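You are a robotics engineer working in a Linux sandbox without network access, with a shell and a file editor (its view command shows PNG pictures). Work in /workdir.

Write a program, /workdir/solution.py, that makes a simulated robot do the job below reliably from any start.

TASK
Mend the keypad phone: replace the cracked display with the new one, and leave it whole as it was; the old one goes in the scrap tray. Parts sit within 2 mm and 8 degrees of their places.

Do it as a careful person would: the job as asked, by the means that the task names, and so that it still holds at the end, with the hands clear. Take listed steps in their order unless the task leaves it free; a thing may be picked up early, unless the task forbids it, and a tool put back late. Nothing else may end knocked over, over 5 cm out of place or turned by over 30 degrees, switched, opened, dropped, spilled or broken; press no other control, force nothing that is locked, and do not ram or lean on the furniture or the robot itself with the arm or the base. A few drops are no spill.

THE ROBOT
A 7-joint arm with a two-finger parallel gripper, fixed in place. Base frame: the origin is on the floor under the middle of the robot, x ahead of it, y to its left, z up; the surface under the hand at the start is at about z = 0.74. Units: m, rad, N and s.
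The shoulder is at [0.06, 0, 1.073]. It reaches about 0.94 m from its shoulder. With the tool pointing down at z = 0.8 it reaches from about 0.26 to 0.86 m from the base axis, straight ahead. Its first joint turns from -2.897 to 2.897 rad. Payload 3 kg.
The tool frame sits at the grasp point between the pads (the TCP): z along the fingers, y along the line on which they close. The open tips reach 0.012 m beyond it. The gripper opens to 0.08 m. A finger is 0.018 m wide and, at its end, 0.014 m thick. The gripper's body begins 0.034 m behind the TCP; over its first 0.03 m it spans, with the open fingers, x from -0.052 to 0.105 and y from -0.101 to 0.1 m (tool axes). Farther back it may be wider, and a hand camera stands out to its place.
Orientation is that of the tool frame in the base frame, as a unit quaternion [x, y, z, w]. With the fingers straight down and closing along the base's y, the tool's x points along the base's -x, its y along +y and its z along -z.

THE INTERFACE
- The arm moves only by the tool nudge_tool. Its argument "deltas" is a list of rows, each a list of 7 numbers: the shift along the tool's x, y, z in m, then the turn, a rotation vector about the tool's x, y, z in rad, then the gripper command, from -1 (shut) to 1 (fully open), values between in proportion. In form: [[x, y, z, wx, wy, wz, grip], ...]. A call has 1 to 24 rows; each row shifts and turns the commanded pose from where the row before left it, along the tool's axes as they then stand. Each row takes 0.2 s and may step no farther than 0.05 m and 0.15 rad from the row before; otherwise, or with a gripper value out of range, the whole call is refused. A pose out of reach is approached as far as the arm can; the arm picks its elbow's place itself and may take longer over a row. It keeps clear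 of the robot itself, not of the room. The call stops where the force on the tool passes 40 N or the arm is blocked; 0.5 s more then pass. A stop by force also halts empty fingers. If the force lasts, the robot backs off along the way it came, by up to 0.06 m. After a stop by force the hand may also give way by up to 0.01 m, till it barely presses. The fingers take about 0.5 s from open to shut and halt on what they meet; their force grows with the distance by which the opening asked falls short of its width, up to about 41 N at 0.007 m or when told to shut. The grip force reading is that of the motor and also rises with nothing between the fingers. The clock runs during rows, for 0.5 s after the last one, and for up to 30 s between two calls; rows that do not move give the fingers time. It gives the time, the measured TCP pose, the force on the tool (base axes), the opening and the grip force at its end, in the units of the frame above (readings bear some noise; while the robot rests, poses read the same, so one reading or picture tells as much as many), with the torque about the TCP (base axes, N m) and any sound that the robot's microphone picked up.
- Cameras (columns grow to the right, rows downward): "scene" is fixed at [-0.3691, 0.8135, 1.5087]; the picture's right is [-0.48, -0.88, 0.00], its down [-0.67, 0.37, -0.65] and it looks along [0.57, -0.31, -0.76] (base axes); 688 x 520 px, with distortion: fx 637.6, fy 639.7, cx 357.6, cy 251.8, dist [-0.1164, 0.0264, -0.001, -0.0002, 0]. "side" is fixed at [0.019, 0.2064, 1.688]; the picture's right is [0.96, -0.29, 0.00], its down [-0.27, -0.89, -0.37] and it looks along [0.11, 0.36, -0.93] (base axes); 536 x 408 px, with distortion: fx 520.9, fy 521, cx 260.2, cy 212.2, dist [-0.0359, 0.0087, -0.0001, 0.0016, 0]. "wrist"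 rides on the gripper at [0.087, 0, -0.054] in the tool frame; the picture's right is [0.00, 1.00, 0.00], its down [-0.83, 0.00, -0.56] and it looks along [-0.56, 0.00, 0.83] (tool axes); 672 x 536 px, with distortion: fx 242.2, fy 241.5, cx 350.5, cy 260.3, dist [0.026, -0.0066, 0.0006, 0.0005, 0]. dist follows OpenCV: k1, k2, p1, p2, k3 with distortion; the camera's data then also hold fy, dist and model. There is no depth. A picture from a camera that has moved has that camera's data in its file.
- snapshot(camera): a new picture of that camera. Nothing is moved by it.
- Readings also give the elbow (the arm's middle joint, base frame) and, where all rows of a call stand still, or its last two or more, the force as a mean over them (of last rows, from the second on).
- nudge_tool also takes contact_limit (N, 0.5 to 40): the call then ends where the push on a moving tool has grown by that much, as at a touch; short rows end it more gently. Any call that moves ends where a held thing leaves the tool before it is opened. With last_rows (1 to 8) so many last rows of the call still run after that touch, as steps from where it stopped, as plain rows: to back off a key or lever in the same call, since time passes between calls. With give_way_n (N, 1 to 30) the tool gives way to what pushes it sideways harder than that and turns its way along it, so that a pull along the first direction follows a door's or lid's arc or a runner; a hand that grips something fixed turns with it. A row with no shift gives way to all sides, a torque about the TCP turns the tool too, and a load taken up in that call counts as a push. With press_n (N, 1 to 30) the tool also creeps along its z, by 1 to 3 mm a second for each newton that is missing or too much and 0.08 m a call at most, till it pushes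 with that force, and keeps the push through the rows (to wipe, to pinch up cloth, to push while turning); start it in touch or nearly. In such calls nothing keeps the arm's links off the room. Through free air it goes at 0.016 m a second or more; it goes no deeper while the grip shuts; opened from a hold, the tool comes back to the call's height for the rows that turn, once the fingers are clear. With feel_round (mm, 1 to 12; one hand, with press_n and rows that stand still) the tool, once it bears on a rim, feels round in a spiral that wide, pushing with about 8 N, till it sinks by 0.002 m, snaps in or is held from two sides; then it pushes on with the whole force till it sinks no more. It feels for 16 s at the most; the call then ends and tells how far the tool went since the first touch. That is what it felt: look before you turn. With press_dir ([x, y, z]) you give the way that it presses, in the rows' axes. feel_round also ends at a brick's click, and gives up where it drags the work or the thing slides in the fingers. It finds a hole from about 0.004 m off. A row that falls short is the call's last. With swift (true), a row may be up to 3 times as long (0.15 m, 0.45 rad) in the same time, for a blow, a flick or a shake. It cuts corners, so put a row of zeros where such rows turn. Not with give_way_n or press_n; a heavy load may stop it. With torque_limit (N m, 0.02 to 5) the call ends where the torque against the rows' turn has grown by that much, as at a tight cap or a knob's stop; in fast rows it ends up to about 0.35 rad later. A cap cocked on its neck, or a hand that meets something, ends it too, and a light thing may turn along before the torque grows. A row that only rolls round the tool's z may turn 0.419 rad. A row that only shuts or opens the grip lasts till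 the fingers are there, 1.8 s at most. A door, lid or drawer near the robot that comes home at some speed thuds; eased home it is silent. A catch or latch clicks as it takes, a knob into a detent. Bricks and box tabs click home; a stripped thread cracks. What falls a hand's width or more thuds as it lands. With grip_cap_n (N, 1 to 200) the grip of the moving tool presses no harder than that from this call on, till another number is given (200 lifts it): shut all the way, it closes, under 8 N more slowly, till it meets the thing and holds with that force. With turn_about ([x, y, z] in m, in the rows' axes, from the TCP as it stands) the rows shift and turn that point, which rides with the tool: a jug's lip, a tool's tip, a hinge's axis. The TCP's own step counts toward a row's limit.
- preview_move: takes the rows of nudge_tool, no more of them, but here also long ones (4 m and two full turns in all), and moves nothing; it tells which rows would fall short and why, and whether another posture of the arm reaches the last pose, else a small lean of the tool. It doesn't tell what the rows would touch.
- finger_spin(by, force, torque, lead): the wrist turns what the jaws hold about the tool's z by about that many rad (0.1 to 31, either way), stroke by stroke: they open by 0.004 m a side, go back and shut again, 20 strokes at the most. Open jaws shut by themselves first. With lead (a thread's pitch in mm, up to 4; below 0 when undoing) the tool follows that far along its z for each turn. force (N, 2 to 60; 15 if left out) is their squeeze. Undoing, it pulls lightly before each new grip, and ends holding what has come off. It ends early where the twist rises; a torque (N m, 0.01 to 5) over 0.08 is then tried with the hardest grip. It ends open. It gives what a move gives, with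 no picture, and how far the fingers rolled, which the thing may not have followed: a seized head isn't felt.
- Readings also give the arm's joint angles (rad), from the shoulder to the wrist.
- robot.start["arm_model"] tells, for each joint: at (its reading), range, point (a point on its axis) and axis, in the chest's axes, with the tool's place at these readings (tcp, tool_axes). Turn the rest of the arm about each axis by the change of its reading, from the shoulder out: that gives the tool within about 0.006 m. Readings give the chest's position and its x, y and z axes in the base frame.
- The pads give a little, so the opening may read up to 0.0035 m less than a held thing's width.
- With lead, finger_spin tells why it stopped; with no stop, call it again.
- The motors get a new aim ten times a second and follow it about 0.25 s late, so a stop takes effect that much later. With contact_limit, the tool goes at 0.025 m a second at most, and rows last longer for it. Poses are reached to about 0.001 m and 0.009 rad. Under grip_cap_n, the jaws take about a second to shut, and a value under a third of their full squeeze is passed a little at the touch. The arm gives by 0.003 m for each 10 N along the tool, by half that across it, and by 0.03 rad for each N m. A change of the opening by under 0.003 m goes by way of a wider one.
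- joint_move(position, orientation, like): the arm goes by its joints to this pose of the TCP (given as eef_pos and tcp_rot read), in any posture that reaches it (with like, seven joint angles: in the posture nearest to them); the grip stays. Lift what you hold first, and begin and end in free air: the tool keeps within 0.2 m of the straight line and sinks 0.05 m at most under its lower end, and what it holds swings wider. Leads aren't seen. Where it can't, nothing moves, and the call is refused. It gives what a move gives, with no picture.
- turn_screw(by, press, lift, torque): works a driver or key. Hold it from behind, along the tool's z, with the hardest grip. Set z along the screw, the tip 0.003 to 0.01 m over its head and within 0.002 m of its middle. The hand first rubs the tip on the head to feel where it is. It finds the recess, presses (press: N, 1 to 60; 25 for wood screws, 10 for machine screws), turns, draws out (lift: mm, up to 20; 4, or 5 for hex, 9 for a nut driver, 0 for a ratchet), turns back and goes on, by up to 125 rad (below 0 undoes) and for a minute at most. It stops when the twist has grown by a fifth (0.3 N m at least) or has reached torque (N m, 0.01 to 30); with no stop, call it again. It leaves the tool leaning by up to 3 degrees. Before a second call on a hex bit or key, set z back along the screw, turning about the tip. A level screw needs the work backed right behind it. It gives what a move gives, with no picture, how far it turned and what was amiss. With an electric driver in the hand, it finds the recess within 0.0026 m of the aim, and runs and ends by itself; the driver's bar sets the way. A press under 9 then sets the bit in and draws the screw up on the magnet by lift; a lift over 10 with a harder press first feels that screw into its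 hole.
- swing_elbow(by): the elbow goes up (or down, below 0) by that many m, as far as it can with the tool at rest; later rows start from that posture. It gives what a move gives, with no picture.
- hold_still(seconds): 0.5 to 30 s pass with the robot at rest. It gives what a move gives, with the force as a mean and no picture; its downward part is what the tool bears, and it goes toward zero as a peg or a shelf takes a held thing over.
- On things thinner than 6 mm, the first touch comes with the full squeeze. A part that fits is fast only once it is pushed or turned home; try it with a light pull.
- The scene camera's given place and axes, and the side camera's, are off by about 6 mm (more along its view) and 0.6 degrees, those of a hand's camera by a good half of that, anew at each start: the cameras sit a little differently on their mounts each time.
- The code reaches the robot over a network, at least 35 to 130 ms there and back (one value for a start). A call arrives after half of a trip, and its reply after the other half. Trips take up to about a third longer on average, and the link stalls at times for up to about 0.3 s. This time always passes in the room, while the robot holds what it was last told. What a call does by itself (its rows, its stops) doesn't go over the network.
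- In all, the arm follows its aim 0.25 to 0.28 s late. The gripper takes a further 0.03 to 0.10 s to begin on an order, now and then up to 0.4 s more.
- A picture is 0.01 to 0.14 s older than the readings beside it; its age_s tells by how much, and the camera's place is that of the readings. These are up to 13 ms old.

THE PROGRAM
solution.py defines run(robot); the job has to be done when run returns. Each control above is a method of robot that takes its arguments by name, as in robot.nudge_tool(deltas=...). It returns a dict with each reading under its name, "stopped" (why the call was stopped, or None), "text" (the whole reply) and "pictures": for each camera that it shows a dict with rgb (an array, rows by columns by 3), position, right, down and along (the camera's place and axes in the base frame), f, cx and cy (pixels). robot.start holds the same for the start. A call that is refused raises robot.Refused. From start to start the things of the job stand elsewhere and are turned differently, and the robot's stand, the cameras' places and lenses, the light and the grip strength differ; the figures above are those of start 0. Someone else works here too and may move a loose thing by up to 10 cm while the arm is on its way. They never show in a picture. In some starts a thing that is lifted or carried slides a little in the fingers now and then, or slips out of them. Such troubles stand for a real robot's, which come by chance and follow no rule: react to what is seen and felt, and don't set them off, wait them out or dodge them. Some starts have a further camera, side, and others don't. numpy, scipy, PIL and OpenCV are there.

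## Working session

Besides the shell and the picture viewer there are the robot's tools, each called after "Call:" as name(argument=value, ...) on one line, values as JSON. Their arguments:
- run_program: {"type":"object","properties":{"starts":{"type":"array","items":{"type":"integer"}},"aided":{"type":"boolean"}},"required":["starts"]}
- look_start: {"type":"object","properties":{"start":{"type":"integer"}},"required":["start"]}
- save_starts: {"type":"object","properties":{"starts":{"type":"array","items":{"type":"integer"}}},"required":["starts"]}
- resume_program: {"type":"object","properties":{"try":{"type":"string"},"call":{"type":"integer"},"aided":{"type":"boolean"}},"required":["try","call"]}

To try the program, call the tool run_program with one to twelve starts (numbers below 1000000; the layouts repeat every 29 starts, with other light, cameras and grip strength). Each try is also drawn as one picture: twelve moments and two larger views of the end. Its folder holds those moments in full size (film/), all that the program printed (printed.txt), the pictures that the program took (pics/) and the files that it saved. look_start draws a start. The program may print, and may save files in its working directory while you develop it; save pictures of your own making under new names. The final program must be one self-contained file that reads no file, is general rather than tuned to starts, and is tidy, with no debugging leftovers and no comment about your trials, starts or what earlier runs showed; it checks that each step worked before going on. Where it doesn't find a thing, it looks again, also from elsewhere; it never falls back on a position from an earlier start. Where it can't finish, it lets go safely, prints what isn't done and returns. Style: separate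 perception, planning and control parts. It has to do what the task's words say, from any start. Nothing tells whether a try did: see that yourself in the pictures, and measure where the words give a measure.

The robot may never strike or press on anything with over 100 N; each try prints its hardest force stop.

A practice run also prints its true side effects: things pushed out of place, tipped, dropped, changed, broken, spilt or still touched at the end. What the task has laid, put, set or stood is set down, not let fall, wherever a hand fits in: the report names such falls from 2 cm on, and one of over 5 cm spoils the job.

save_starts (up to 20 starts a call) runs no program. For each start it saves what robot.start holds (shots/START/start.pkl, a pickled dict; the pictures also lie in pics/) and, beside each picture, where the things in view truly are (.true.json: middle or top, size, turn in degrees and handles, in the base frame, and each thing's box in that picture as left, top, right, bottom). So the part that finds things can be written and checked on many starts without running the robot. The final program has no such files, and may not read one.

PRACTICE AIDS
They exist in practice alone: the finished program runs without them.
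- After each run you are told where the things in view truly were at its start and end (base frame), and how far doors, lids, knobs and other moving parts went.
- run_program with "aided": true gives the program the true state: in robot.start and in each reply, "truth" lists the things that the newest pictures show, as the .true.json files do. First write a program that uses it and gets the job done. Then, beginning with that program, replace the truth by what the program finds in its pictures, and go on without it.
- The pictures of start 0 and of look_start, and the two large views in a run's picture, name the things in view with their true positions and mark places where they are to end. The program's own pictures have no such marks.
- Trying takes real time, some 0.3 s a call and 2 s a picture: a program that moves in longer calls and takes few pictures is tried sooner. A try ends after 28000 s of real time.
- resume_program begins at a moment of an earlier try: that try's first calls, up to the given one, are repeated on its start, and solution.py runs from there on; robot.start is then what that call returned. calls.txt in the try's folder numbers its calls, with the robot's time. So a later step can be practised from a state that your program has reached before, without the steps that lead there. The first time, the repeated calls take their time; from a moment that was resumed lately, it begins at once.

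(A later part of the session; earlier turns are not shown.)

```bash
cd /workdir && ls && wc -l src/* && cat src/a_geom.py src/b_models.py
```

```text
__pycache__
ba.py
ba2.py
devlib.py
dv.py
exp1.py
harness.py
mont.py
mz.py
old
pics
runs
shots
solution.py
src
start0
summ.py
t1.py
t10.py
t2.py
t3.py
t4.py
t5.py
t6.py
t7.py
t8.py
t9.py
v
vis.py
   58 src/a_geom.py
   72 src/b_models.py
  241 src/c_fit.py
  171 src/d_find.py
  166 src/f_plan.py
   99 src/g_arm.py
  104 src/h_hand.py
  222 src/i_job.py
 1133 total
import re

import cv2
import numpy as np
from scipy.ndimage import gaussian_filter1d
from scipy.spatial.transform import Rotation

MM = 1e-3
DEG = np.pi / 180


# ------------------------------------------------------------------ geometry

def pose(shift=(0, 0, 0), turn=(0, 0, 0)):
    """A 4 x 4 transform from a shift and a rotation vector."""
    T = np.eye(4)
    T[:3, :3] = cv2.Rodrigues(np.array(turn, float))[0]
    T[:3, 3] = shift
    return T


def level(x, y, z, yaw):
    return pose((x, y, z), (0, 0, yaw))


def about(point, turn):
    """A rotation about a point."""
    return pose(point, turn) @ pose(-np.asarray(point, float))


def inverse(T):
    return np.linalg.inv(T)


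def apply(T, points):
    return np.asarray(points) @ T[:3, :3].T + T[:3, 3]


def turn_of(T):
    return Rotation.from_matrix(T[:3, :3]).as_rotvec()


def yaw_of(T):
    return np.arctan2(T[1, 0] - T[0, 1], T[0, 0] + T[1, 1])


def tilt_of(T):
    return np.arccos(np.clip(T[2, 2], -1, 1))


def wrap(angle):
    return (angle + np.pi) % (2 * np.pi) - np.pi


def blend(A, B, share):
    """The pose that lies this share of the way from A to B."""
    D = inverse(A) @ B
    return A @ pose(share * D[:3, 3], share * turn_of(D))


# -------------------------------------------------- perception: shape models
# Sizes are in mm. The phone's parts are all drawn in the phone's frame (origin
# on the middle of the board, y towards the display), so a part that sits in
# its place has the phone's pose.

BRIGHT, DARK, ANY = (1, 1, 1), (-1, -1, -1), (0, 0, 0)
RED, GREEN, BLUE = (2, -1, -1), (-1, 2, -1), (-1, 0, 1)
YELLOW, ORANGE = (1, 1, -2), (1, -0.2, -1.6)


def edge_points(xy, outward, top, foot, hue):
    """Rows of x, y, top, foot, outward normal, and the hue that the inside has more of."""
    hue = np.array(hue, float) / max(np.linalg.norm(hue), 1e-9)
    n = len(xy)
    return np.c_[xy * MM, np.full(n, top * MM), np.full(n, foot * MM), outward, np.tile(hue, (n, 1))]


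def slab(x0, x1, y0, y1, top, foot, hue, corner=1.0, gap=2.0, sides='NESW', hole=False):
    """The outline of a block (or of a hole), less its corners."""
    rows = []
    xs = np.linspace(x0 + corner, x1 - corner, max(2, round((x1 - x0 - 2 * corner) / gap) + 1))
    ys = np.linspace(y0 + corner, y1 - corner, max(2, round((y1 - y0 - 2 * corner) / gap) + 1))
    lines = dict(N=(xs, y1, (0, 1)), S=(xs, y0, (0, -1)), E=(x1, ys, (1, 0)), W=(x0, ys, (-1, 0)))
    for side in sides:
        x, y, normal = lines[side]
        xy = np.stack(np.broadcast_arrays(x, y), 1)
        rows.append(edge_points(xy, np.tile(normal, (len(xy), 1)) * (-1 if hole else 1), top, foot, hue))
    return np.vstack(rows)


def disc(x, y, radius, top, foot, hue, count=8):
    angle = np.arange(count) * 2 * np.pi / count
    outward = np.c_[np.cos(angle), np.sin(angle)]
    return edge_points(radius * outward + (x, y), outward, top, foot, hue)


EDGES = dict(
    cover=[
        slab(-25, 25, -58, 58, 7.3, 1.8, RED, corner=8, gap=3),
        slab(-16.4, 16.4, 4.6, 41.4, 8, 7.4, RED, corner=2, gap=3, hole=True),
        slab(-18.7, 18.7, -51.2, -4.9, 8, 7.8, RED, corner=2, gap=3, hole=True)],
    keypad=[
        slab(-17.8, -11.1, -17.3, -5.8, 8.4, 6, GREEN, corner=1.5, gap=1.5),
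        slab(11.1, 17.8, -17.3, -5.8, 8.4, 6, RED, corner=1.5, gap=1.5),
        slab(-17.8, 17.8, -50.2, -19.5, 8.4, 5.3, DARK, corner=2, sides='S'),
        slab(-20, 20, -51.6, -3, 5.2, 0.8, ANY, corner=2, sides='S')],
    rocker=[
        slab(-7.4, 7.4, -17.4, -5.7, 9.9, 9.9, BRIGHT, corner=2.5, gap=1.5),
        slab(-3.3, 3.3, -13.8, -9.2, 9.9, 9.9, DARK, corner=1, gap=1)],
    frame=[
        slab(-19.7, 19.7, -1.2, 44.7, 5.2, 5.2, ANY, corner=1.5, sides='ESW'),
        slab(-19.7, -11, -1.2, 44.7, 5.2, 5.2, ANY, corner=1.5, sides='N'),
        slab(11, 19.7, -1.2, 44.7, 5.2, 5.2, ANY, corner=1.5, sides='N'),
        slab(-16.3, 16.3, 1.5, 41.2, 5.2, 5.2, ANY, corner=1.5, hole=True),
        slab(-7, 7, -5.15, -1.2, 1, 0.8, ANY, sides='S', gap=1),
        slab(-19.7, -7, -1.2, 44.7, 5.2, 2, ANY, corner=1.5, sides='S'),
        slab(7, 19.7, -1.2, 44.7, 5.2, 2, ANY, corner=1.5, sides='S')],
    speaker=[
        slab(-5.7, 5.7, 46.8, 52.1, 6.4, 6.4, (1.3, 1, 0.2), gap=1)],
    display=[
        slab(-18, 18, 0.5, 42.5, 4.2, 0.3, ANY, corner=1.5, gap=3),
        slab(-16.3, 16.3, 5.4, 41, 4.2, 4.2, DARK, corner=1.5),
        slab(-9.9, 9.9, 1.1, 4.1, 4.2, 4.2, ORANGE, gap=1.5)],
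    board=[disc(x, y, 2.25, 0.2, 0.2, BRIGHT) for y in (-23, -31, -39, -47) for x in (-12.5, 0, 12.5)]
    + [disc(x, -11.5, 2, 0.2, 0.2, BRIGHT) for x in (-14, 0, 14)],
    rest=[
        slab(-75, 75, -130, 130, 4, 4, BLUE, corner=4, gap=8)],
    tray=[
        slab(-54.7, 54.7, -49.7, 49.7, 22, 3, YELLOW, corner=10, gap=5)],
)
```

```bash
cd /workdir && cat src/c_fit.py
```

```text
# ------------------------------------------------ perception: pictures, fits

class Picture:
    """A camera's picture. For the hand's camera, `tool` is the tool's pose and `place` rides on it."""

    def __init__(self, shot, tool=None, mount=None, opening=0.0):
        self.rgb = np.asarray(shot['rgb'], np.float32)
        self.focal = np.array([shot['f'], shot.get('fy', shot['f'])])
        self.middle = np.array([shot['cx'], shot['cy']])
        self.dist = np.array(shot.get('dist', np.zeros(5)), float)
        self.tool, self.mount, self.opening = tool, mount, opening
        self.given = camera_pose(shot)

    @property
    def place(self):
        return self.given if self.tool is None else self.tool @ self.mount.pose

    def project(self, points, place=None):
        place = self.place if place is None else place
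        q = (points - place[:3, 3]) @ place[:3, :3]
        depth = np.maximum(q[..., 2], 1e-4)
        x, y = q[..., 0] / depth, q[..., 1] / depth
        r2 = np.minimum(x * x + y * y, 3.5)
        k1, k2, p1, p2, k3 = self.dist
        k = 1 + r2 * (k1 + r2 * (k2 + r2 * k3))
        u = x * k + 2 * p1 * x * y + p2 * (r2 + 2 * x * x)
        v = y * k + p1 * (r2 + 2 * y * y) + 2 * p2 * x * y
        return np.stack([u, v], -1) * self.focal + self.middle

    def sees(self, points, margin=4):
        """Which points are in the picture and not behind the gripper."""
        uv = self.project(points)
        size = np.array(self.rgb.shape[1::-1])
        seen = np.all((uv > margin) & (uv < size - 1 - margin), -1)
        if self.tool is None:
            return seen
        eye = self.mount.pose[:3, 3]
        ray = apply(inverse(self.tool), points) - eye
        seen &= -ray[..., 0] < BODY_SLOPE * ray[..., 2]
        ray[..., 1] = np.abs(ray[..., 1])
        ray[np.abs(ray) < 1e-9] = 1e-9
        for low, high in FINGER_BOXES:
            offset = np.array([0, self.opening / 2, 0]) - eye * (1, 0, 1)
            a, b = (low + offset) / ray, (high + offset) / ray
            enter, leave = np.minimum(a, b).max(-1), np.maximum(a, b).min(-1)
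            seen &= ~((enter < leave) & (enter < 1))
        return seen

    def slopes(self, blur):
        smooth = cv2.GaussianBlur(self.rgb, (0, 0), blur)
        return cv2.Sobel(smooth, -1, 1, 0) / 8, cv2.Sobel(smooth, -1, 0, 1) / 8


def sample(image, uv):
    uv = uv.astype(np.float32)
    return cv2.remap(image, uv[..., 0], uv[..., 1], cv2.INTER_LINEAR)


BODY_SLOPE = np.tan(70 * DEG)
FINGER_BOXES = np.array([[(-10, -0.5, -12), (10, 15, 12.5)], [(-13, 2, -45), (13, 60, -3)]]) * MM


def camera_pose(shot):
    T = np.eye(4)
    T[:3, :3] = Rotation.from_matrix(np.array([shot['right'], shot['down'], shot['along']]).T).as_matrix()
    T[:3, 3] = shot['position']
    return T


class Mount:
    """The place of the hand's camera on the tool."""

    def __init__(self, start):
        tool = pose(start['eef_pos'], Rotation.from_quat(start['tcp_rot']).as_rotvec())
        self.given = inverse(tool) @ camera_pose(start['pictures']['wrist'])
        self.pose = self.given.copy()

    def tool_of(self, shot, position):
        """The tool's pose, with the fine orientation that comes with a picture."""
        T = camera_pose(shot) @ inverse(self.given)
        T[:3, 3] = position
        return T


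class Body:
    """An edge model at a pose. `slack` is how far the pose may be off: three shifts, three turns."""

    def __init__(self, edges, T, slack):
        self.edges, self.pose, self.slack = edges, T.copy(), np.array(slack, float)
        self.centre = np.r_[(edges[:, :2].min(0) + edges[:, :2].max(0)) / 2, edges[:, 2].mean()]
        self.match = 0.0
        self.seen = 0.0

    @property
    def middle(self):
        return apply(self.pose, self.centre)

    def moved(self, step):
        return self.pose @ pose(step[:3]) @ about(self.centre, step[3:])

    def outline(self, picture, T=None):
        """The visible outline points (own frame), their pixels, outward normals there, and row numbers."""
        T = self.pose if T is None else T
        e = self.edges
        eye = apply(inverse(T), picture.place[:3, 3])
        facing = np.sum((eye[:2] - e[:, :2]) * e[:, 4:6], 1) > 0
        points = np.c_[e[:, :2], np.where(facing, e[:, 3], e[:, 2])]
        rows = np.flatnonzero(picture.sees(apply(T, points)))
        points = points[rows]
        along = np.c_[-e[rows, 5], e[rows, 4], np.zeros(len(rows))]
        uv = picture.project(apply(T, points))
        tangent = picture.project(apply(T, points + 0.2 * MM * along)) - uv
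        tangent /= np.maximum(np.linalg.norm(tangent, axis=1, keepdims=True), 1e-9)
        return points, uv, np.c_[-tangent[:, 1], tangent[:, 0]], rows


def contrast(change, hue):
    """How well an outward change of colour fits an edge whose inside has more of this hue."""
    known = np.any(hue != 0, -1)
    return np.where(known, -np.sum(change * hue, -1), 0.7 * np.linalg.norm(change, axis=-1))


def find_edges(picture, uv, normal, hue, reach):
    """Along each normal, the offset (px) and strength of the best edge within reach."""
    step = 0.5
    s = np.arange(-reach - 2.5, reach + 2.6, step)
    line = uv[:, None] + s[None, :, None] * normal[:, None]
    tangent = np.c_[normal[:, 1], -normal[:, 0]][:, None]
    profile = sum(sample(picture.rgb, line + k * tangent) for k in (-0.8, 0, 0.8)) / 3
    change = gaussian_filter1d(profile, 1.2, axis=1, order=1) / step
    score = contrast(change, hue[:, None])
    inner = score[:, 1:-1]
    peak = (inner >= score[:, :-2]) & (inner > score[:, 2:]) & (np.abs(s[1:-1]) <= reach)
    liking = np.where(peak, np.sqrt(np.maximum(inner, 0)), 0) * np.exp(-0.5 * (s[1:-1] / reach) ** 2)
    i, k = np.arange(len(uv)), liking.argmax(1) + 1
    a, b, c = score[i, k - 1], score[i, k], score[i, k + 1]
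    offset = s[k] + step * 0.5 * (c - a) / np.maximum(2 * b - a - c, 1e-6)
    return np.clip(offset, -reach, reach), np.where(liking.max(1) > 0, b, 0)


def search(body, pictures, shifts, turns=((0, 0, 0),), blur=0.8):
    """Moves the body by the shift and the turn at which most of its edges show."""
    shifts = np.asarray(shifts, float)
    best = (-1, body.pose)
    slopes = [p.slopes(blur) for p in pictures]
    for turn in turns:
        T = body.moved((0, 0, 0, *turn))
        score = np.zeros(len(shifts))
        for picture, (du, dv) in zip(pictures, slopes):
            points, _, normal, rows = body.outline(picture, T)
            if len(rows):
                uv = picture.project(apply(T, points)[None] + (shifts @ body.pose[:3, :3].T)[:, None])
                change = sample(du, uv) * normal[:, :1] + sample(dv, uv) * normal[:, 1:]
                score += np.tanh(np.maximum(contrast(change, body.edges[rows, 6:]), 0) * blur / 15).sum(1)
        if score.max() > best[0]:
            best = (score.max(), pose(body.pose[:3, :3] @ shifts[score.argmax()]) @ T)
    body.pose = best[1]


def grid(x=0.0, y=0.0, z=0.0, step=0.5 * MM):
    """Shifts that cover plus and minus these ranges."""
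    axes = [np.arange(-round(r / step), round(r / step) + 1) * step for r in (x, y, z)]
    return np.stack(np.meshgrid(*axes), -1).reshape(-1, 3)


def fan(axis, span, step):
    """Turns about one axis that cover plus and minus this span."""
    return np.outer(np.arange(-round(span / step), round(span / step) + 1) * step, np.eye(3)[axis])


def plan_view(picture, T, x, y, z):
    """The picture as seen from above on the plane z of frame T, and where it shows that plane."""
    points = apply(T, np.stack(np.broadcast_arrays(x[None], y[:, None], z), -1))
    return sample(picture.rgb, picture.project(points)), picture.sees(points)


def printed_edges(pictures, T, x0, x1, y0, y1, z, step=0.15):
    """Edge rows for the bright print on a level face whose pose is known (mm)."""
    x, y = np.arange(x0, x1, step), np.arange(y0, y1, step)
    views = [plan_view(p, T, x * MM, y * MM, z * MM) for p in pictures]
    grey = sum(rgb.mean(2) * seen for rgb, seen in views) / np.maximum(sum(seen for _, seen in views), 1)
    gy, gx = np.gradient(cv2.GaussianBlur(grey, (0, 0), 1.0))
    size = np.hypot(gx, gy)
    unit = 2000 / size.max()
    ridge = cv2.Canny((gx * unit).astype(np.int16), (gy * unit).astype(np.int16), 900, 900, L2gradient=True)
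    j, i = np.nonzero(ridge)
    order = np.argsort(-size[j, i])
    keep = order[np.unique(np.c_[j, i][order] // 8, axis=0, return_index=True)[1]]
    j, i = j[keep], i[keep]
    return edge_points(np.c_[x[i], y[j]], -np.c_[gx[j, i], gy[j, i]] / size[j, i, None], z, z, BRIGHT)


def fit(bodies, pictures, reaches=(4, 3, 2, 2), mount_slack=None):
    """Moves the bodies (and, with mount_slack, the camera's mount) till their edges meet the pictures'."""
    mount = pictures[0].mount
    slack = np.concatenate([b.slack for b in bodies] + [np.zeros(6) if mount_slack is None else mount_slack])
    free = np.flatnonzero(slack > 0)
    total = np.zeros(len(slack))
    for reach in reaches:
        marks = []
        for picture in pictures:
            for index, body in enumerate(bodies):
                points, uv, normal, rows = body.outline(picture)
                if len(rows):
                    offset, strength = find_edges(picture, uv, normal, body.edges[rows, 6:], reach)
                    weight = np.clip((strength - 2.0) / 6.0, 0, 1)
                    marks.append((picture, index, points, uv + offset[:, None] * normal, normal, weight))
        if not marks:
            return

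        def misses(x):
            poses = [b.moved(x[6 * i:6 * i + 6]) for i, b in enumerate(bodies)]
            eye = pose(x[-6:-3], x[-3:])
            return np.concatenate([
                np.sum((p.project(apply(poses[i], points), p.place @ eye) - found) * normal, 1)
                for p, i, points, found, normal, _ in marks])

        x = np.zeros(len(slack))
        first = misses(x)
        J = np.stack([(misses(np.eye(len(x))[k] * 1e-5) - first) / 1e-5 for k in free], 1)
        trust = np.concatenate([m[5] for m in marks])
        prior = 1 / slack[free] ** 2
        for scale in np.geomspace(reach, max(0.35, reach / 6), 6):
            w = trust / (1 + ((first + J @ x[free]) / scale) ** 2) ** 2 / EDGE_NOISE ** 2
            x[free] = -np.linalg.solve(J.T @ (J * w[:, None]) + np.diag(prior), J.T @ (w * first) + prior * total[free])
        total += x
        for i, body in enumerate(bodies):
            body.pose = body.moved(x[6 * i:6 * i + 6])
        if mount_slack is not None:
            mount.pose = mount.pose @ pose(x[-6:-3], x[-3:])
    good = (np.abs(first + J @ x[free]) < 0.8) & (trust > 0.15)
    owner = np.concatenate([np.full(len(m[2]), m[1]) for m in marks])
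    for i, body in enumerate(bodies):
        count = np.sum(owner == i)
        body.match = good[owner == i].sum() / max(count, 1)
        body.seen = count / len(body.edges) / len(pictures)


EDGE_NOISE = 1.0
```

```bash
cd /workdir && cat src/d_find.py src/f_plan.py
```

```text
# ------------------------------------------------- perception: finding things

TABLE = 0.74
BOARD = TABLE + 0.03
REST_BESIDE_PHONE = pose((-0.155, -0.015, TABLE - BOARD))
BENCH = ((-0.3, 0.4), (-0.25, 0.17))


def tint(rgb, hue, low, high):
    """From 0 to 1, how much of this hue the pixels have."""
    return np.clip((rgb @ np.float32(hue) / (rgb.sum(-1) + 30) - low) / (high - low), 0, 1)


def find_phone(picture, middle=(0.2, 0.0), span=1.0, step=0.008):
    """A score up to 1 and the rough pose of a red phone that has the blue work rest on its left."""
    axis = np.arange(-span, span, step)
    maps = []
    for z, hue, low, high in ((TABLE + 0.005, BLUE, 0.15, 0.28), (BOARD + 0.007, RED, 0.2, 0.5)):
        rgb, seen = plan_view(picture, pose((*middle, 0)), axis, axis, z)
        maps.append(np.float32(tint(rgb, hue, low, high) * seen))
    reach = np.arange(-round(0.32 / step), round(0.32 / step) + 1) * step
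    dx, dy = np.meshgrid(reach, reach)

    def box(x, y, half_x, half_y):
        inside = np.clip((half_x - np.abs(x)) / step + 0.5, 0, 1) * np.clip((half_y - np.abs(y)) / step + 0.5, 0, 1)
        return np.float32(inside / inside.sum())

    best = (0.0, None)
    for yaw in np.arange(-np.pi, np.pi, 5 * DEG):
        x, y = dx * np.cos(yaw) + dy * np.sin(yaw), dy * np.cos(yaw) - dx * np.sin(yaw)
        rest = box(x - REST_BESIDE_PHONE[0, 3], y - REST_BESIDE_PHONE[1, 3], 0.075, 0.13)
        blue, red = (cv2.filter2D(image, -1, kernel, borderType=cv2.BORDER_CONSTANT)
                     for image, kernel in zip(maps, (rest, box(x, y, 0.028, 0.06))))
        score = blue * np.sqrt(np.clip(red / 0.6, 0, 1))
        j, i = np.unravel_index(score.argmax(), score.shape)
        if score[j, i] > best[0]:
            best = (float(score[j, i]), level(middle[0] + axis[i], middle[1] + axis[j], BOARD, yaw))
    return best


def scan(edges, pictures, T, bounds, height, count=4):
    """The level poses at this height, within bounds of frame T, at which a shape's edges show best."""
    centre = (edges[:, :2].min(0) + edges[:, :2].max(0)) / 2
    points = edges[np.unique(np.linspace(0, len(edges) - 1, 70).astype(int))]
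    offsets = points[:, :2] - centre
    radius = np.linalg.norm(offsets, axis=1).max()
    step = float(np.clip(radius / 18, 0.8 * MM, 2.5 * MM))
    pad = int(radius / step) + 2
    x, y = (np.arange(low - pad * step, high + pad * step, step) for low, high in bounds)
    hues, kinds = np.unique(np.float32(points[:, 6:]), axis=0, return_inverse=True)
    ways = np.arange(16) * np.pi / 8
    response = np.zeros((len(hues), len(ways), len(y), len(x)), np.float32)
    views = np.zeros((len(y), len(x)), np.float32)
    for picture in pictures:
        rgb, seen = plan_view(picture, T, x, y, height + np.median(edges[:, 2]) - T[2, 3])
        rgb = cv2.GaussianBlur(rgb, (0, 0), 0.6)
        gx, gy = cv2.Sobel(rgb, -1, 1, 0) / 8, cv2.Sobel(rgb, -1, 0, 1) / 8
        views += seen
        for k, way in enumerate(ways):
            across = gx * np.float32(np.cos(way)) + gy * np.float32(np.sin(way))
            along = np.linalg.norm(gy * np.float32(np.cos(way)) - gx * np.float32(np.sin(way)), axis=-1)
            for h, hue in enumerate(hues):
                strength = np.tanh(np.maximum(contrast(across, hue) - 0.5 * along, 0) / 10) * seen
                response[h, k] += cv2.dilate(np.float32(strength), np.ones((2, 2)), anchor=(k // 8, k // 8))
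    response /= np.maximum(views, 1.5)
    best = np.zeros((len(y) - 2 * pad, len(x) - 2 * pad), np.float32)
    best_yaw = np.zeros_like(best)
    for yaw in np.linspace(-np.pi, np.pi, 4 * int(radius / step) + 4, endpoint=False):
        cells = np.rint(offsets @ level(0, 0, 0, yaw)[:2, :2].T / step).astype(int) + pad
        bins = np.rint((np.arctan2(points[:, 5], points[:, 4]) + yaw) / ways[1]).astype(int) % len(ways)
        score = np.zeros_like(best)
        for (i, j), h, k in zip(cells, kinds.ravel(), bins):
            score += response[h, k, j:j + best.shape[0], i:i + best.shape[1]]
        best_yaw[score > best] = yaw
        best = np.maximum(best, score)
    found = []
    for _ in range(count):
        j, i = np.unravel_index(best.argmax(), best.shape)
        found.append(T @ level(x[i + pad], y[j + pad], height - T[2, 3], best_yaw[j, i]) @ pose((*-centre, 0)))
        cv2.circle(best, (int(i), int(j)), max(3, pad // 4), 0, -1)
    return found


def crack_level(pictures, T):
    """How much fine bright line work a display's glass shows."""
    x, y = np.arange(-13, 13, 0.3) * MM, np.arange(9, 38, 0.3) * MM
    levels = []
    for picture in pictures:
        rgb, seen = plan_view(picture, T, x, y, 4.2 * MM)
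        grey = rgb.mean(2)
        lines = cv2.morphologyEx(cv2.GaussianBlur(grey, (0, 0), 1), cv2.MORPH_TOPHAT, np.ones((9, 9)))
        if seen.mean() > 0.5:
            levels.append(np.percentile(lines[seen], 90))
    return min(levels, default=0.0)


class Vision:
    """Works out poses from the pictures of the hand's camera."""

    def __init__(self, start):
        self.mount = Mount(start)
        self.shapes = {name: np.vstack(rows) for name, rows in EDGES.items()}
        self.shapes['phone'] = np.vstack([self.shapes['cover'], self.shapes['rocker']])

    def picture(self, camera, shot, reading):
        if camera != 'wrist':
            return Picture(shot)
        return Picture(shot, self.mount.tool_of(shot, reading['eef_pos']), self.mount, reading['opening'])

    def place_phone(self, picture, rough):
        """The phone's pose to a few mm, from one picture from above; None if it is not there."""
        score, T = find_phone(picture, rough[:2, 3], span=0.4, step=0.005)
        if score < 0.5:
            return None
        phone = Body(self.shapes['phone'], T, (0.005, 0.005, 0.003, 0, 0, 0.05))
        search(phone, [picture], grid(0.012, 0.012, step=MM), fan(2, 6 * DEG, DEG), blur=1.2)
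        fit([phone], [picture], reaches=(3, 2, 2))
        return phone.pose if phone.match > 0.5 else None

    def calibrate(self, pictures, rough):
        """Fits the camera's mount, the phone and the work rest together; learns the print of the keys."""
        self.mount.pose = self.mount.given.copy()
        phone = Body(self.shapes['phone'], rough, (0.01, 0.01, 0.005, 0.001, 0.001, 0.05))
        rest = Body(self.shapes['rest'], rough @ REST_BESIDE_PHONE, (0.01, 0.01, 0.005, 0.001, 0.001, 0.05))
        fit([phone, rest], pictures, (12, 8, 6, 4, 3, 2, 2), mount_slack=[0.005] * 3 + [0.01] * 3)
        if phone.match < 0.7 or rest.match < 0.4:
            return None
        digits = printed_edges(pictures, phone.pose, -17, 17, -50, -20, 8.7)
        self.shapes['keypad'] = np.vstack(EDGES['keypad'] + [digits])
        return [level(*body.pose[:3, 3], yaw_of(body.pose)) for body in (phone, rest)]

    def locate(self, shape, pictures, guess):
        """The shape fitted to close pictures, starting near a guess."""
        trials = []
        for shifts, turns in ((grid(1.5 * MM, 2 * MM), fan(2, 0, 1)),
                              (grid(6 * MM, 6 * MM, 3 * MM, step=MM), fan(2, 12 * DEG, 3 * DEG))):
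            body = Body(self.shapes[shape], guess, (0.003, 0.003, 0.002, 0.08, 0.08, 0.08))
            search(body, pictures, shifts, turns)
            fit([body], pictures, reaches=(3, 2, 2))
            trials.append(body)
            if body.match > 0.85:
                break
        return max(trials, key=lambda body: body.match)

    def locate_held(self, shape, picture, hold):
        """The shape fitted between the fingers, where it can only have slid along the pads or turned on them."""
        trials = []
        for shifts, turns in ((grid(0, 2 * MM), fan(0, 0, 1)),
                              (grid(0, 10 * MM, 4 * MM), fan(0, 21 * DEG, 3 * DEG))):
            body = Body(self.shapes[shape], picture.tool @ hold, (0.0005, 0.002, 0.0006, 0.03, 0.03, 0.02))
            search(body, [picture], shifts, turns, blur=0.7)
            fit([body], [picture], reaches=(3, 2, 2))
            trials.append(body)
            if body.match > 0.8:
                break
        return max(trials, key=lambda body: body.match)

    def candidates(self, shape, pictures, phone, heights):
        """Poses on the bench at which the shape may lie, the likeliest first."""
        bodies = []
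        for height in heights:
            for T in scan(self.shapes[shape], pictures, phone, BENCH, height):
                bodies.append(Body(self.shapes[shape], T, (0.005, 0.005, 0.005, 0.08, 0.08, 0.15)))
                fit(bodies[-1:], pictures)
        kept = []
        for body in sorted(bodies, key=lambda body: -body.match):
            if body.match > 0.45 and all(np.linalg.norm(body.middle - other.middle) > 0.008 for other in kept):
                kept.append(body)
        return kept


# ------------------------------------------------------------------ planning

DOWN = np.array([[0, -1, 0, 0], [-1, 0, 0, 0], [0, 0, -1, 0], [0, 0, 0, 1.0]])
SHOULDER = np.array([0.06, 0.0, 1.073])
WRIST_REACH = 0.708
FINGERTIP = 12.35 * MM
CARRY_FOOT = BOARD + 0.016
LOOK_HEIGHT = BOARD + 0.045
REST_TOP, PEDESTAL_TOP, TRAY_FLOOR = 0.005, 0.013, 0.004


class Part:
    """How a part is held and seated; sizes in mm, in the phone's frame.

    box: width, length, y of the middle, foot. grip: y of the fingers, height of their tips.
    corner: the corner that is tucked in first. snaps: it fits over its seat and latches.
    aside: where its middle is laid on the work rest.
    """

    def __init__(self, shape, box, grip, corner, squeeze=20, press=6, snaps=False, aside=None):
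        self.shape, self.corner, self.squeeze, self.press, self.snaps = shape, corner, squeeze, press, snaps
        self.width, self.length = box[0] * MM, box[1] * MM
        self.middle = np.array([0, box[2], box[3]]) * MM
        self.grip = pose((0, grip[0] * MM, grip[1] * MM + FINGERTIP)) @ DOWN
        self.aside = None if aside is None else pose(np.multiply(aside, (MM, MM, 1)) - self.middle)

    def corner_at(self, sx, sy):
        return self.middle + (sx * self.width / 2, sy * self.length / 2, 0)

    def lowest(self, T):
        return min(apply(T, self.corner_at(sx, sy))[2] for sx in (-1, 1) for sy in (-1, 1))

    def offset(self, A, B):
        """The shift of the middle and the turn that lead from pose A to pose B, in A's axes."""
        D = inverse(A) @ B
        return apply(D, self.middle) - self.middle, turn_of(D)


PARTS = {
    'cover': Part('cover', (50, 116, 0, 0), (0, 1.55), (1, 1), 35, 12, True, (35, 55, PEDESTAL_TOP)),
    'keypad': Part('keypad', (40, 48.8, -27.5, 0), (-27.5, 2.85), (1, -1), aside=(-40, 92, PEDESTAL_TOP)),
    'rocker': Part('rocker', (14.8, 11.7, -11.5, 5), (-11.5, 8.9), (1, -1), 10, 3, aside=(35, -60, PEDESTAL_TOP)),
    'frame': Part('frame', (39.4, 46, 22, 0), (22, 1.55), (1, 1), 20, 12, True, (0, -95, REST_TOP)),
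    'speaker': Part('speaker', (16, 8, 49.5, 2), (55.5, 3.6), (1, -1), 10, 3, aside=(-40, -60, PEDESTAL_TOP)),
    'old display': Part('display', (36, 42, 21.5, 0), (21.5, 1.85), (1, 1)),
    'new display': Part('display', (36, 42, 21.5, 0), (21.5, 1.85), (1, 1)),
}
RIDERS = {'keypad': 'rocker', 'frame': 'speaker'}
BUILD = ('new display', 'frame', 'speaker', 'keypad', 'rocker', 'cover')


def raised(T, by):
    return pose((0, 0, by)) @ T


def at_height(T, z):
    return raised(T, z - T[2, 3])


def bearing(position):
    return np.arctan2(position[1] - SHOULDER[1], position[0] - SHOULDER[0])


def heading_of(tool):
    """Where the hand's camera points, counted from the way to the robot, within the wrist's range."""
    return wrap(np.arctan2(tool[1, 0], tool[0, 0]) - bearing(tool[:3, 3]) - 1.25 * np.pi) + 0.25 * np.pi


def tool_at(position, heading, lean=0.0):
    """The tool pointing down with this heading, its wrist leant towards the robot."""
    return level(*position, bearing(position)) @ pose(turn=(0, -lean, 0)) @ level(0, 0, 0, heading - np.pi / 2) @ DOWN


def lean_needed(position):
    """The least lean at which the arm reaches this position."""
    out, up = np.linalg.norm(position[:2] - SHOULDER[:2]), position[2] - SHOULDER[2]
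    for lean in np.arange(0, 0.7, 0.01):
        s, c = np.sin(lean), np.cos(lean)
        if np.hypot(out - 0.207 * s - 0.088 * c, up + 0.207 * c - 0.088 * s) <= WRIST_REACH:
            break
    return lean


def within_reach(tool, limit=0.775):
    out = tool[:2, 3] - SHOULDER[:2]
    return pose((*out * min(0.0, limit / np.linalg.norm(out) - 1), 0)) @ tool


def route(start, goal, floor):
    """Waypoints from start to goal that cross no lower than the floor and turn the wrist the way it can go."""
    first, last = (at_height(T, max(T[2, 3], floor)) for T in (start, goal))
    points = [first] if start[2, 3] < floor - MM else []
    if abs(heading_of(last) - heading_of(first)) > 2.5:
        points.append(tool_at((first[:3, 3] + last[:3, 3]) / 2, (heading_of(first) + heading_of(last)) / 2))
    return points + ([last] if goal[2, 3] < floor - MM else []) + [goal]


def search_views():
    """Poses high over the places where a bench may stand."""
    return [tool_at(SHOULDER + (0.42 * np.cos(way), 0.42 * np.sin(way), 0.03), 0.0) for way in (0.8, 1.6, 0, -0.8, -1.6)]


def first_view(phone):
    return within_reach(phone @ pose((-0.05, -0.07, 0.17)) @ DOWN)


def calibration_views(phone, eye):
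    """Poses from which the camera (at `eye` on the tool) looks at the phone from many sides."""
    target, views = apply(phone, (-0.005, -0.01, 0)), []
    for heading, lean in ((-1.0, 0.35), (-0.6, 0), (0.3, 0), (0.9, 0.35), (1.5, 0), (2.2, 0), (2.3, 0.5)):
        tool = tool_at(target + (0, 0, 0.088), heading, lean)
        camera = tool @ eye
        spot = camera[:3, 3] + camera[:3, 2] * (target[2] - camera[2, 3]) / camera[2, 2]
        views.append(within_reach(pose(target - spot) @ tool))
    return views


def overviews(phone):
    """Sets of poses that each show the whole bench."""
    sets = [[(-0.16, -0.1, 0.12, 0), (0.02, -0.1, 0.12, 0), (0.19, -0.1, 0.12, 0)],
            [(-0.12, -0.02, 0.15, -0.7), (-0.1, -0.03, 0.15, 0.7), (0.13, -0.03, 0.15, -0.7), (0.15, -0.02, 0.15, 0.7)]]
    return [[within_reach(phone @ level(*view) @ DOWN) for view in views] for views in sets]


def close_views(part, T):
    """Two poses just over a part, from which it shows between the fingers."""
    grip = T @ part.grip
    position = np.r_[grip[:2, 3], max(LOOK_HEIGHT, grip[2, 3] + 0.03)]
    if lean_needed(position) > 0:
        return [tool_at(position, np.pi + turn, lean_needed(position)) for turn in (-0.35, 0.2)]
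    heading = np.clip(heading_of(grip), -1.3, 2.6)
    return [within_reach(tool_at(position, heading + turn) @ pose((-0.012, 0, 0))) for turn in (-0.5, 0.5)]


def in_tray(tray, points, margin):
    return np.all(np.abs(apply(inverse(tray), points)[..., :2]) <= np.array([0.052, 0.047]) - margin)


def over_tray(tray, part, hold, phone):
    """The tool's pose at which the held part meets the tray's floor, leaning only if the tray is far off."""
    middle = apply(tray, (0, 0, TRAY_FLOOR + 0.016))
    inward = level(0, 0, 0, bearing(middle))[:3, 0] * -MM
    outline = np.array([(sx * x, sy * y, 0.01) for sx in (-1, 1) for sy in (-1, 1)
                        for x, y in ((0.009, part.width / 2 + 0.019), (part.length / 2, part.width / 2))])
    plans = []
    for shift in range(0, 26, 2):
        position = middle + shift * inward
        lean = lean_needed(position)
        tool = tool_at(position, np.pi, lean) if lean > 0 else level(*position, yaw_of(phone)) @ DOWN
        if shift == 0 or in_tray(tray, apply(tool, outline), 0.005):
            plans.append((lean, shift, tool))
    tool = min(plans, key=lambda plan: plan[:2])[2]
    return raised(tool, tray[2, 3] + TRAY_FLOOR - part.lowest(tool @ hold))


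def tuck_poses(part, seat, corner):
    """The part's poses for seating it: one corner low and clear of the seat's walls, pushed against
    them, laid flat, and home."""
    sx, sy = corner
    toward = np.array([sx, sy, 0.0]) * (-1 if part.snaps else 1)
    long = part.length > 0.1
    tilt = about(part.corner_at(sx, sy), (-sy * (1 if long else 2) * DEG, sx * 2 * DEG, 0))
    clear, pushed = (seat @ pose(toward * by * MM) for by in (-1.0 if long else -1.5, 0.8))
    return clear @ tilt, pushed @ tilt, pushed, seat
```

```bash
cd /workdir && cat src/g_arm.py src/h_hand.py
```

```text
# ------------------------------------------------------------ control: the arm

STIFFNESS = np.array([6700.0, 6700.0, 3300.0])


class Mishap(Exception):
    """A step went wrong and can be tried again."""


class Stuck(Exception):
    """The job cannot go on."""


class Arm:
    """Moves the tool. Rows are steps from the commanded pose, which is tracked here as `aim`."""

    def __init__(self, robot):
        self.robot, self.reading = robot, robot.start
        self.aim, self.doubt = self.pose, 0.5 * MM
        self.jaws = float(np.clip(self.opening / 0.04 - 1, -1, 1))
        self.latched = False
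        self.random = np.random.default_rng(0)

    @property
    def pose(self):
        return pose(self.reading['eef_pos'], Rotation.from_quat(self.reading['tcp_rot']).as_rotvec())

    @property
    def opening(self):
        return self.reading['opening']

    @property
    def force(self):
        return np.array(self.reading.get('mean force', self.reading['contact_force']))

    def send(self, rows, **options):
        """Runs the rows; tells whether all of them ran."""
        for first in range(0, len(rows), 24):
            deltas = [[float(v) for v in row] + [self.jaws] for row in rows[first:first + 24]]
            self.reading = self.robot.nudge_tool(deltas=deltas, **options)
            for sound in re.findall('snap|pop', str(self.reading.get('heard'))):
                self.latched = sound == 'snap'
            if self.reading['stopped']:
                return False
        return True

    def rows(self, start, goal, step, turn=0.12):
        shift, spin = goal[:3, 3] - start[:3, 3], turn_of(inverse(start) @ goal)
        count = int(max(1, np.ceil(np.linalg.norm(shift) / step), np.ceil(np.linalg.norm(spin) / turn)))
        return [np.r_[(start @ pose(turn=spin * i / count))[:3, :3].T @ shift, spin] / count for i in range(count)]

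    def move(self, *goals, step=0.04, turn=0.12, rest=1, **options):
        """Goes through the goals in straight lines; tells whether it got there unstopped."""
        rows, start = [], self.aim
        for goal in goals:
            rows += self.rows(start, goal, step, turn)
            self.doubt = np.hypot(self.doubt, 0.005 * np.linalg.norm(goal[:3, 3] - start[:3, 3]))
            start = goal
        self.aim = start.copy()
        arrived = self.send(rows + [np.zeros(6)] * rest, **options)
        if not arrived or 'press_n' in options:
            self.resync()
        elif rest and np.linalg.norm(self.force) < 2:
            self.learn()
        return arrived

    def learn(self):
        """Corrects the tracked aim by the measured pose, which scatters about it."""
        gain = self.doubt ** 2 / (self.doubt ** 2 + (0.6 * MM) ** 2)
        position = self.aim[:3, 3] + gain * (self.pose[:3, 3] - self.aim[:3, 3])
        self.aim = blend(self.aim, self.pose, 0.15)
        self.aim[:3, 3] = position
        self.doubt = max(self.doubt * np.sqrt(1 - gain), 0.25 * MM)

    def resync(self):
        """Works the aim out anew from the measured pose and the push that bends the arm."""
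        if np.linalg.norm(turn_of(inverse(self.aim) @ self.pose)) > 0.025:
            self.aim = self.pose
        self.aim[:3, 3] = self.pose[:3, 3] - self.force / STIFFNESS
        self.doubt = 0.8 * MM

    def settle(self, goal, within, tries=14):
        """Each move lands a little differently: repeats it till the tool is within these bounds (tool axes)."""
        for attempt in range(tries):
            if np.all(np.abs((inverse(goal) @ self.pose)[:3, 3]) <= np.multiply(within, 1 + 0.04 * attempt)):
                return True
            jitter = self.random.uniform(-1, 1, 6) * np.r_[np.multiply(within, 0.6), 0.002, 0.002, 0.001]
            self.move(goal @ pose(jitter[:3], jitter[3:]))
        return False

    def open(self, width):
        self.jaws = float(np.clip(width / 0.04 - 1, -1, 1))
        self.send([np.zeros(6)] * 3)

    def shut(self, force):
        self.jaws = -1.0
        self.send([np.zeros(6)] * 4, grip_cap_n=force)


# ----------------------------------------------------------- control: the hand

class Hand:
    """Takes, carries, lays down and seats parts. `hold` is the held part's pose in the tool's frame."""

    def __init__(self, arm):
        self.arm, self.part, self.hold = arm, None, None

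    @property
    def held_pose(self):
        return self.arm.pose @ self.hold

    @property
    def holding(self):
        return self.part is not None and self.arm.opening > self.part.width - 0.004

    def move(self, *goals, **options):
        """A move with the part in the fingers; tells whether it got there unstopped."""
        arrived = self.arm.move(*goals, **options)
        if not self.holding:
            raise Mishap('it slipped out of the fingers')
        return arrived

    def travel(self, goal, rest=1):
        """Goes to the goal over the top of all that is on the bench."""
        if self.part is None:
            arrived = self.arm.move(*route(self.arm.aim, goal, LOOK_HEIGHT - 0.005), rest=rest)
        else:
            floor = max(self.carry_height(tool) for tool in (self.arm.aim, goal))
            arrived = self.move(*route(self.arm.aim, goal, floor), step=0.025, rest=rest)
        if not arrived:
            raise Mishap('the arm was stopped on its way')

    def carry_height(self, tool):
        return tool[2, 3] + CARRY_FOOT - self.part.lowest(tool @ self.hold)

    def grasp(self, part, T):
        arm, grip = self.arm, T @ part.grip
        arm.open(part.width + 0.006)
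        self.travel(raised(grip, 0.012))
        if not arm.move(grip, step=0.003, contact_limit=4):
            raise Mishap('something is in the way of the fingers')
        arm.settle(grip, (1.2 * MM, 0.3 * MM, 0.4 * MM))
        arm.shut(4)
        if not -1.5 * MM < arm.opening - part.width < 1.0 * MM:
            raise Mishap('the fingers did not close on its sides')
        arm.shut(part.squeeze)
        miss = (inverse(arm.pose) @ grip)[:3, 3]
        self.part, self.hold = part, pose(miss * (1, 0, 1)) @ inverse(part.grip)

    def lift(self):
        self.move(raised(self.arm.aim, 0.006), step=0.001)
        self.move(at_height(self.arm.aim, max(self.carry_height(self.arm.aim), self.arm.aim[2, 3])), step=0.006, rest=2)

    def lay(self, goal):
        """Lowers the tool to this pose or till the part touches, and lets go; gives the part's pose."""
        self.travel(raised(goal, 0.012))
        if self.move(raised(goal, 0.003), step=0.002, contact_limit=2):
            if self.move(raised(goal, -0.004), step=0.0007, contact_limit=2, rest=0):
                self.move(at_height(goal, TABLE + FINGERTIP - 0.002), step=0.001, contact_limit=2, rest=0)
        return self.release()

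    def tuck(self, seat, corner):
        """Seats the part by feel; tells whether it went down to its seat and, if it has to, latched."""
        arm, part = self.arm, self.part
        clear, pushed, flat, home = (T @ inverse(self.hold) for T in tuck_poses(part, seat, corner))
        light = min(2.5, part.press / 2)
        self.travel(raised(clear, 0.008))
        self.move(raised(clear, 0.005))
        arm.settle(raised(clear, 0.005), (0.6 * MM, 0.6 * MM, MM))
        arm.latched = False
        self.move(raised(clear, -0.003), step=0.0006, contact_limit=1.5, rest=0)
        self.move(arm.aim, rest=3, press_n=light)
        self.slide([pushed], light, step=0.0006, rest=3)
        self.slide([flat], light, turn=0.008, rest=4)
        self.slide([home], part.press, step=0.0004, rest=6)
        if not self.is_down(seat):
            ring = [home @ pose((0.8 * MM * np.cos(a), 0.8 * MM * np.sin(a), 0), (0, 0, 0.01 * np.sin(2 * a)))
                    for a in np.arange(8) * np.pi / 4]
            self.slide(ring + [home], light, step=0.0005, rest=2)
            self.slide([home], part.press, rest=6)
        return self.is_down(seat)

    def slide(self, goals, push, **options):
        """Goes through the goals sideways while pressing down."""
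        self.move(*(at_height(goal, self.arm.aim[2, 3]) for goal in goals), press_n=push, **options)

    def is_down(self, seat):
        return self.arm.latched if self.part.snaps else self.part.offset(seat, self.held_pose)[0][2] < 0.7 * MM

    def release(self):
        """Eases off, opens and rises; gives the pose at which the part was left."""
        arm, T = self.arm, self.held_pose
        if arm.force[2] > 2:
            arm.move(raised(arm.aim, (arm.force[2] - 1) / STIFFNESS[2]))
        arm.open(self.part.width + 0.006)
        self.part = None
        self.withdraw()
        return T

    def withdraw(self):
        self.arm.move(at_height(self.arm.aim, max(self.arm.aim[2, 3], LOOK_HEIGHT - 0.005)), step=0.012, rest=0)
```

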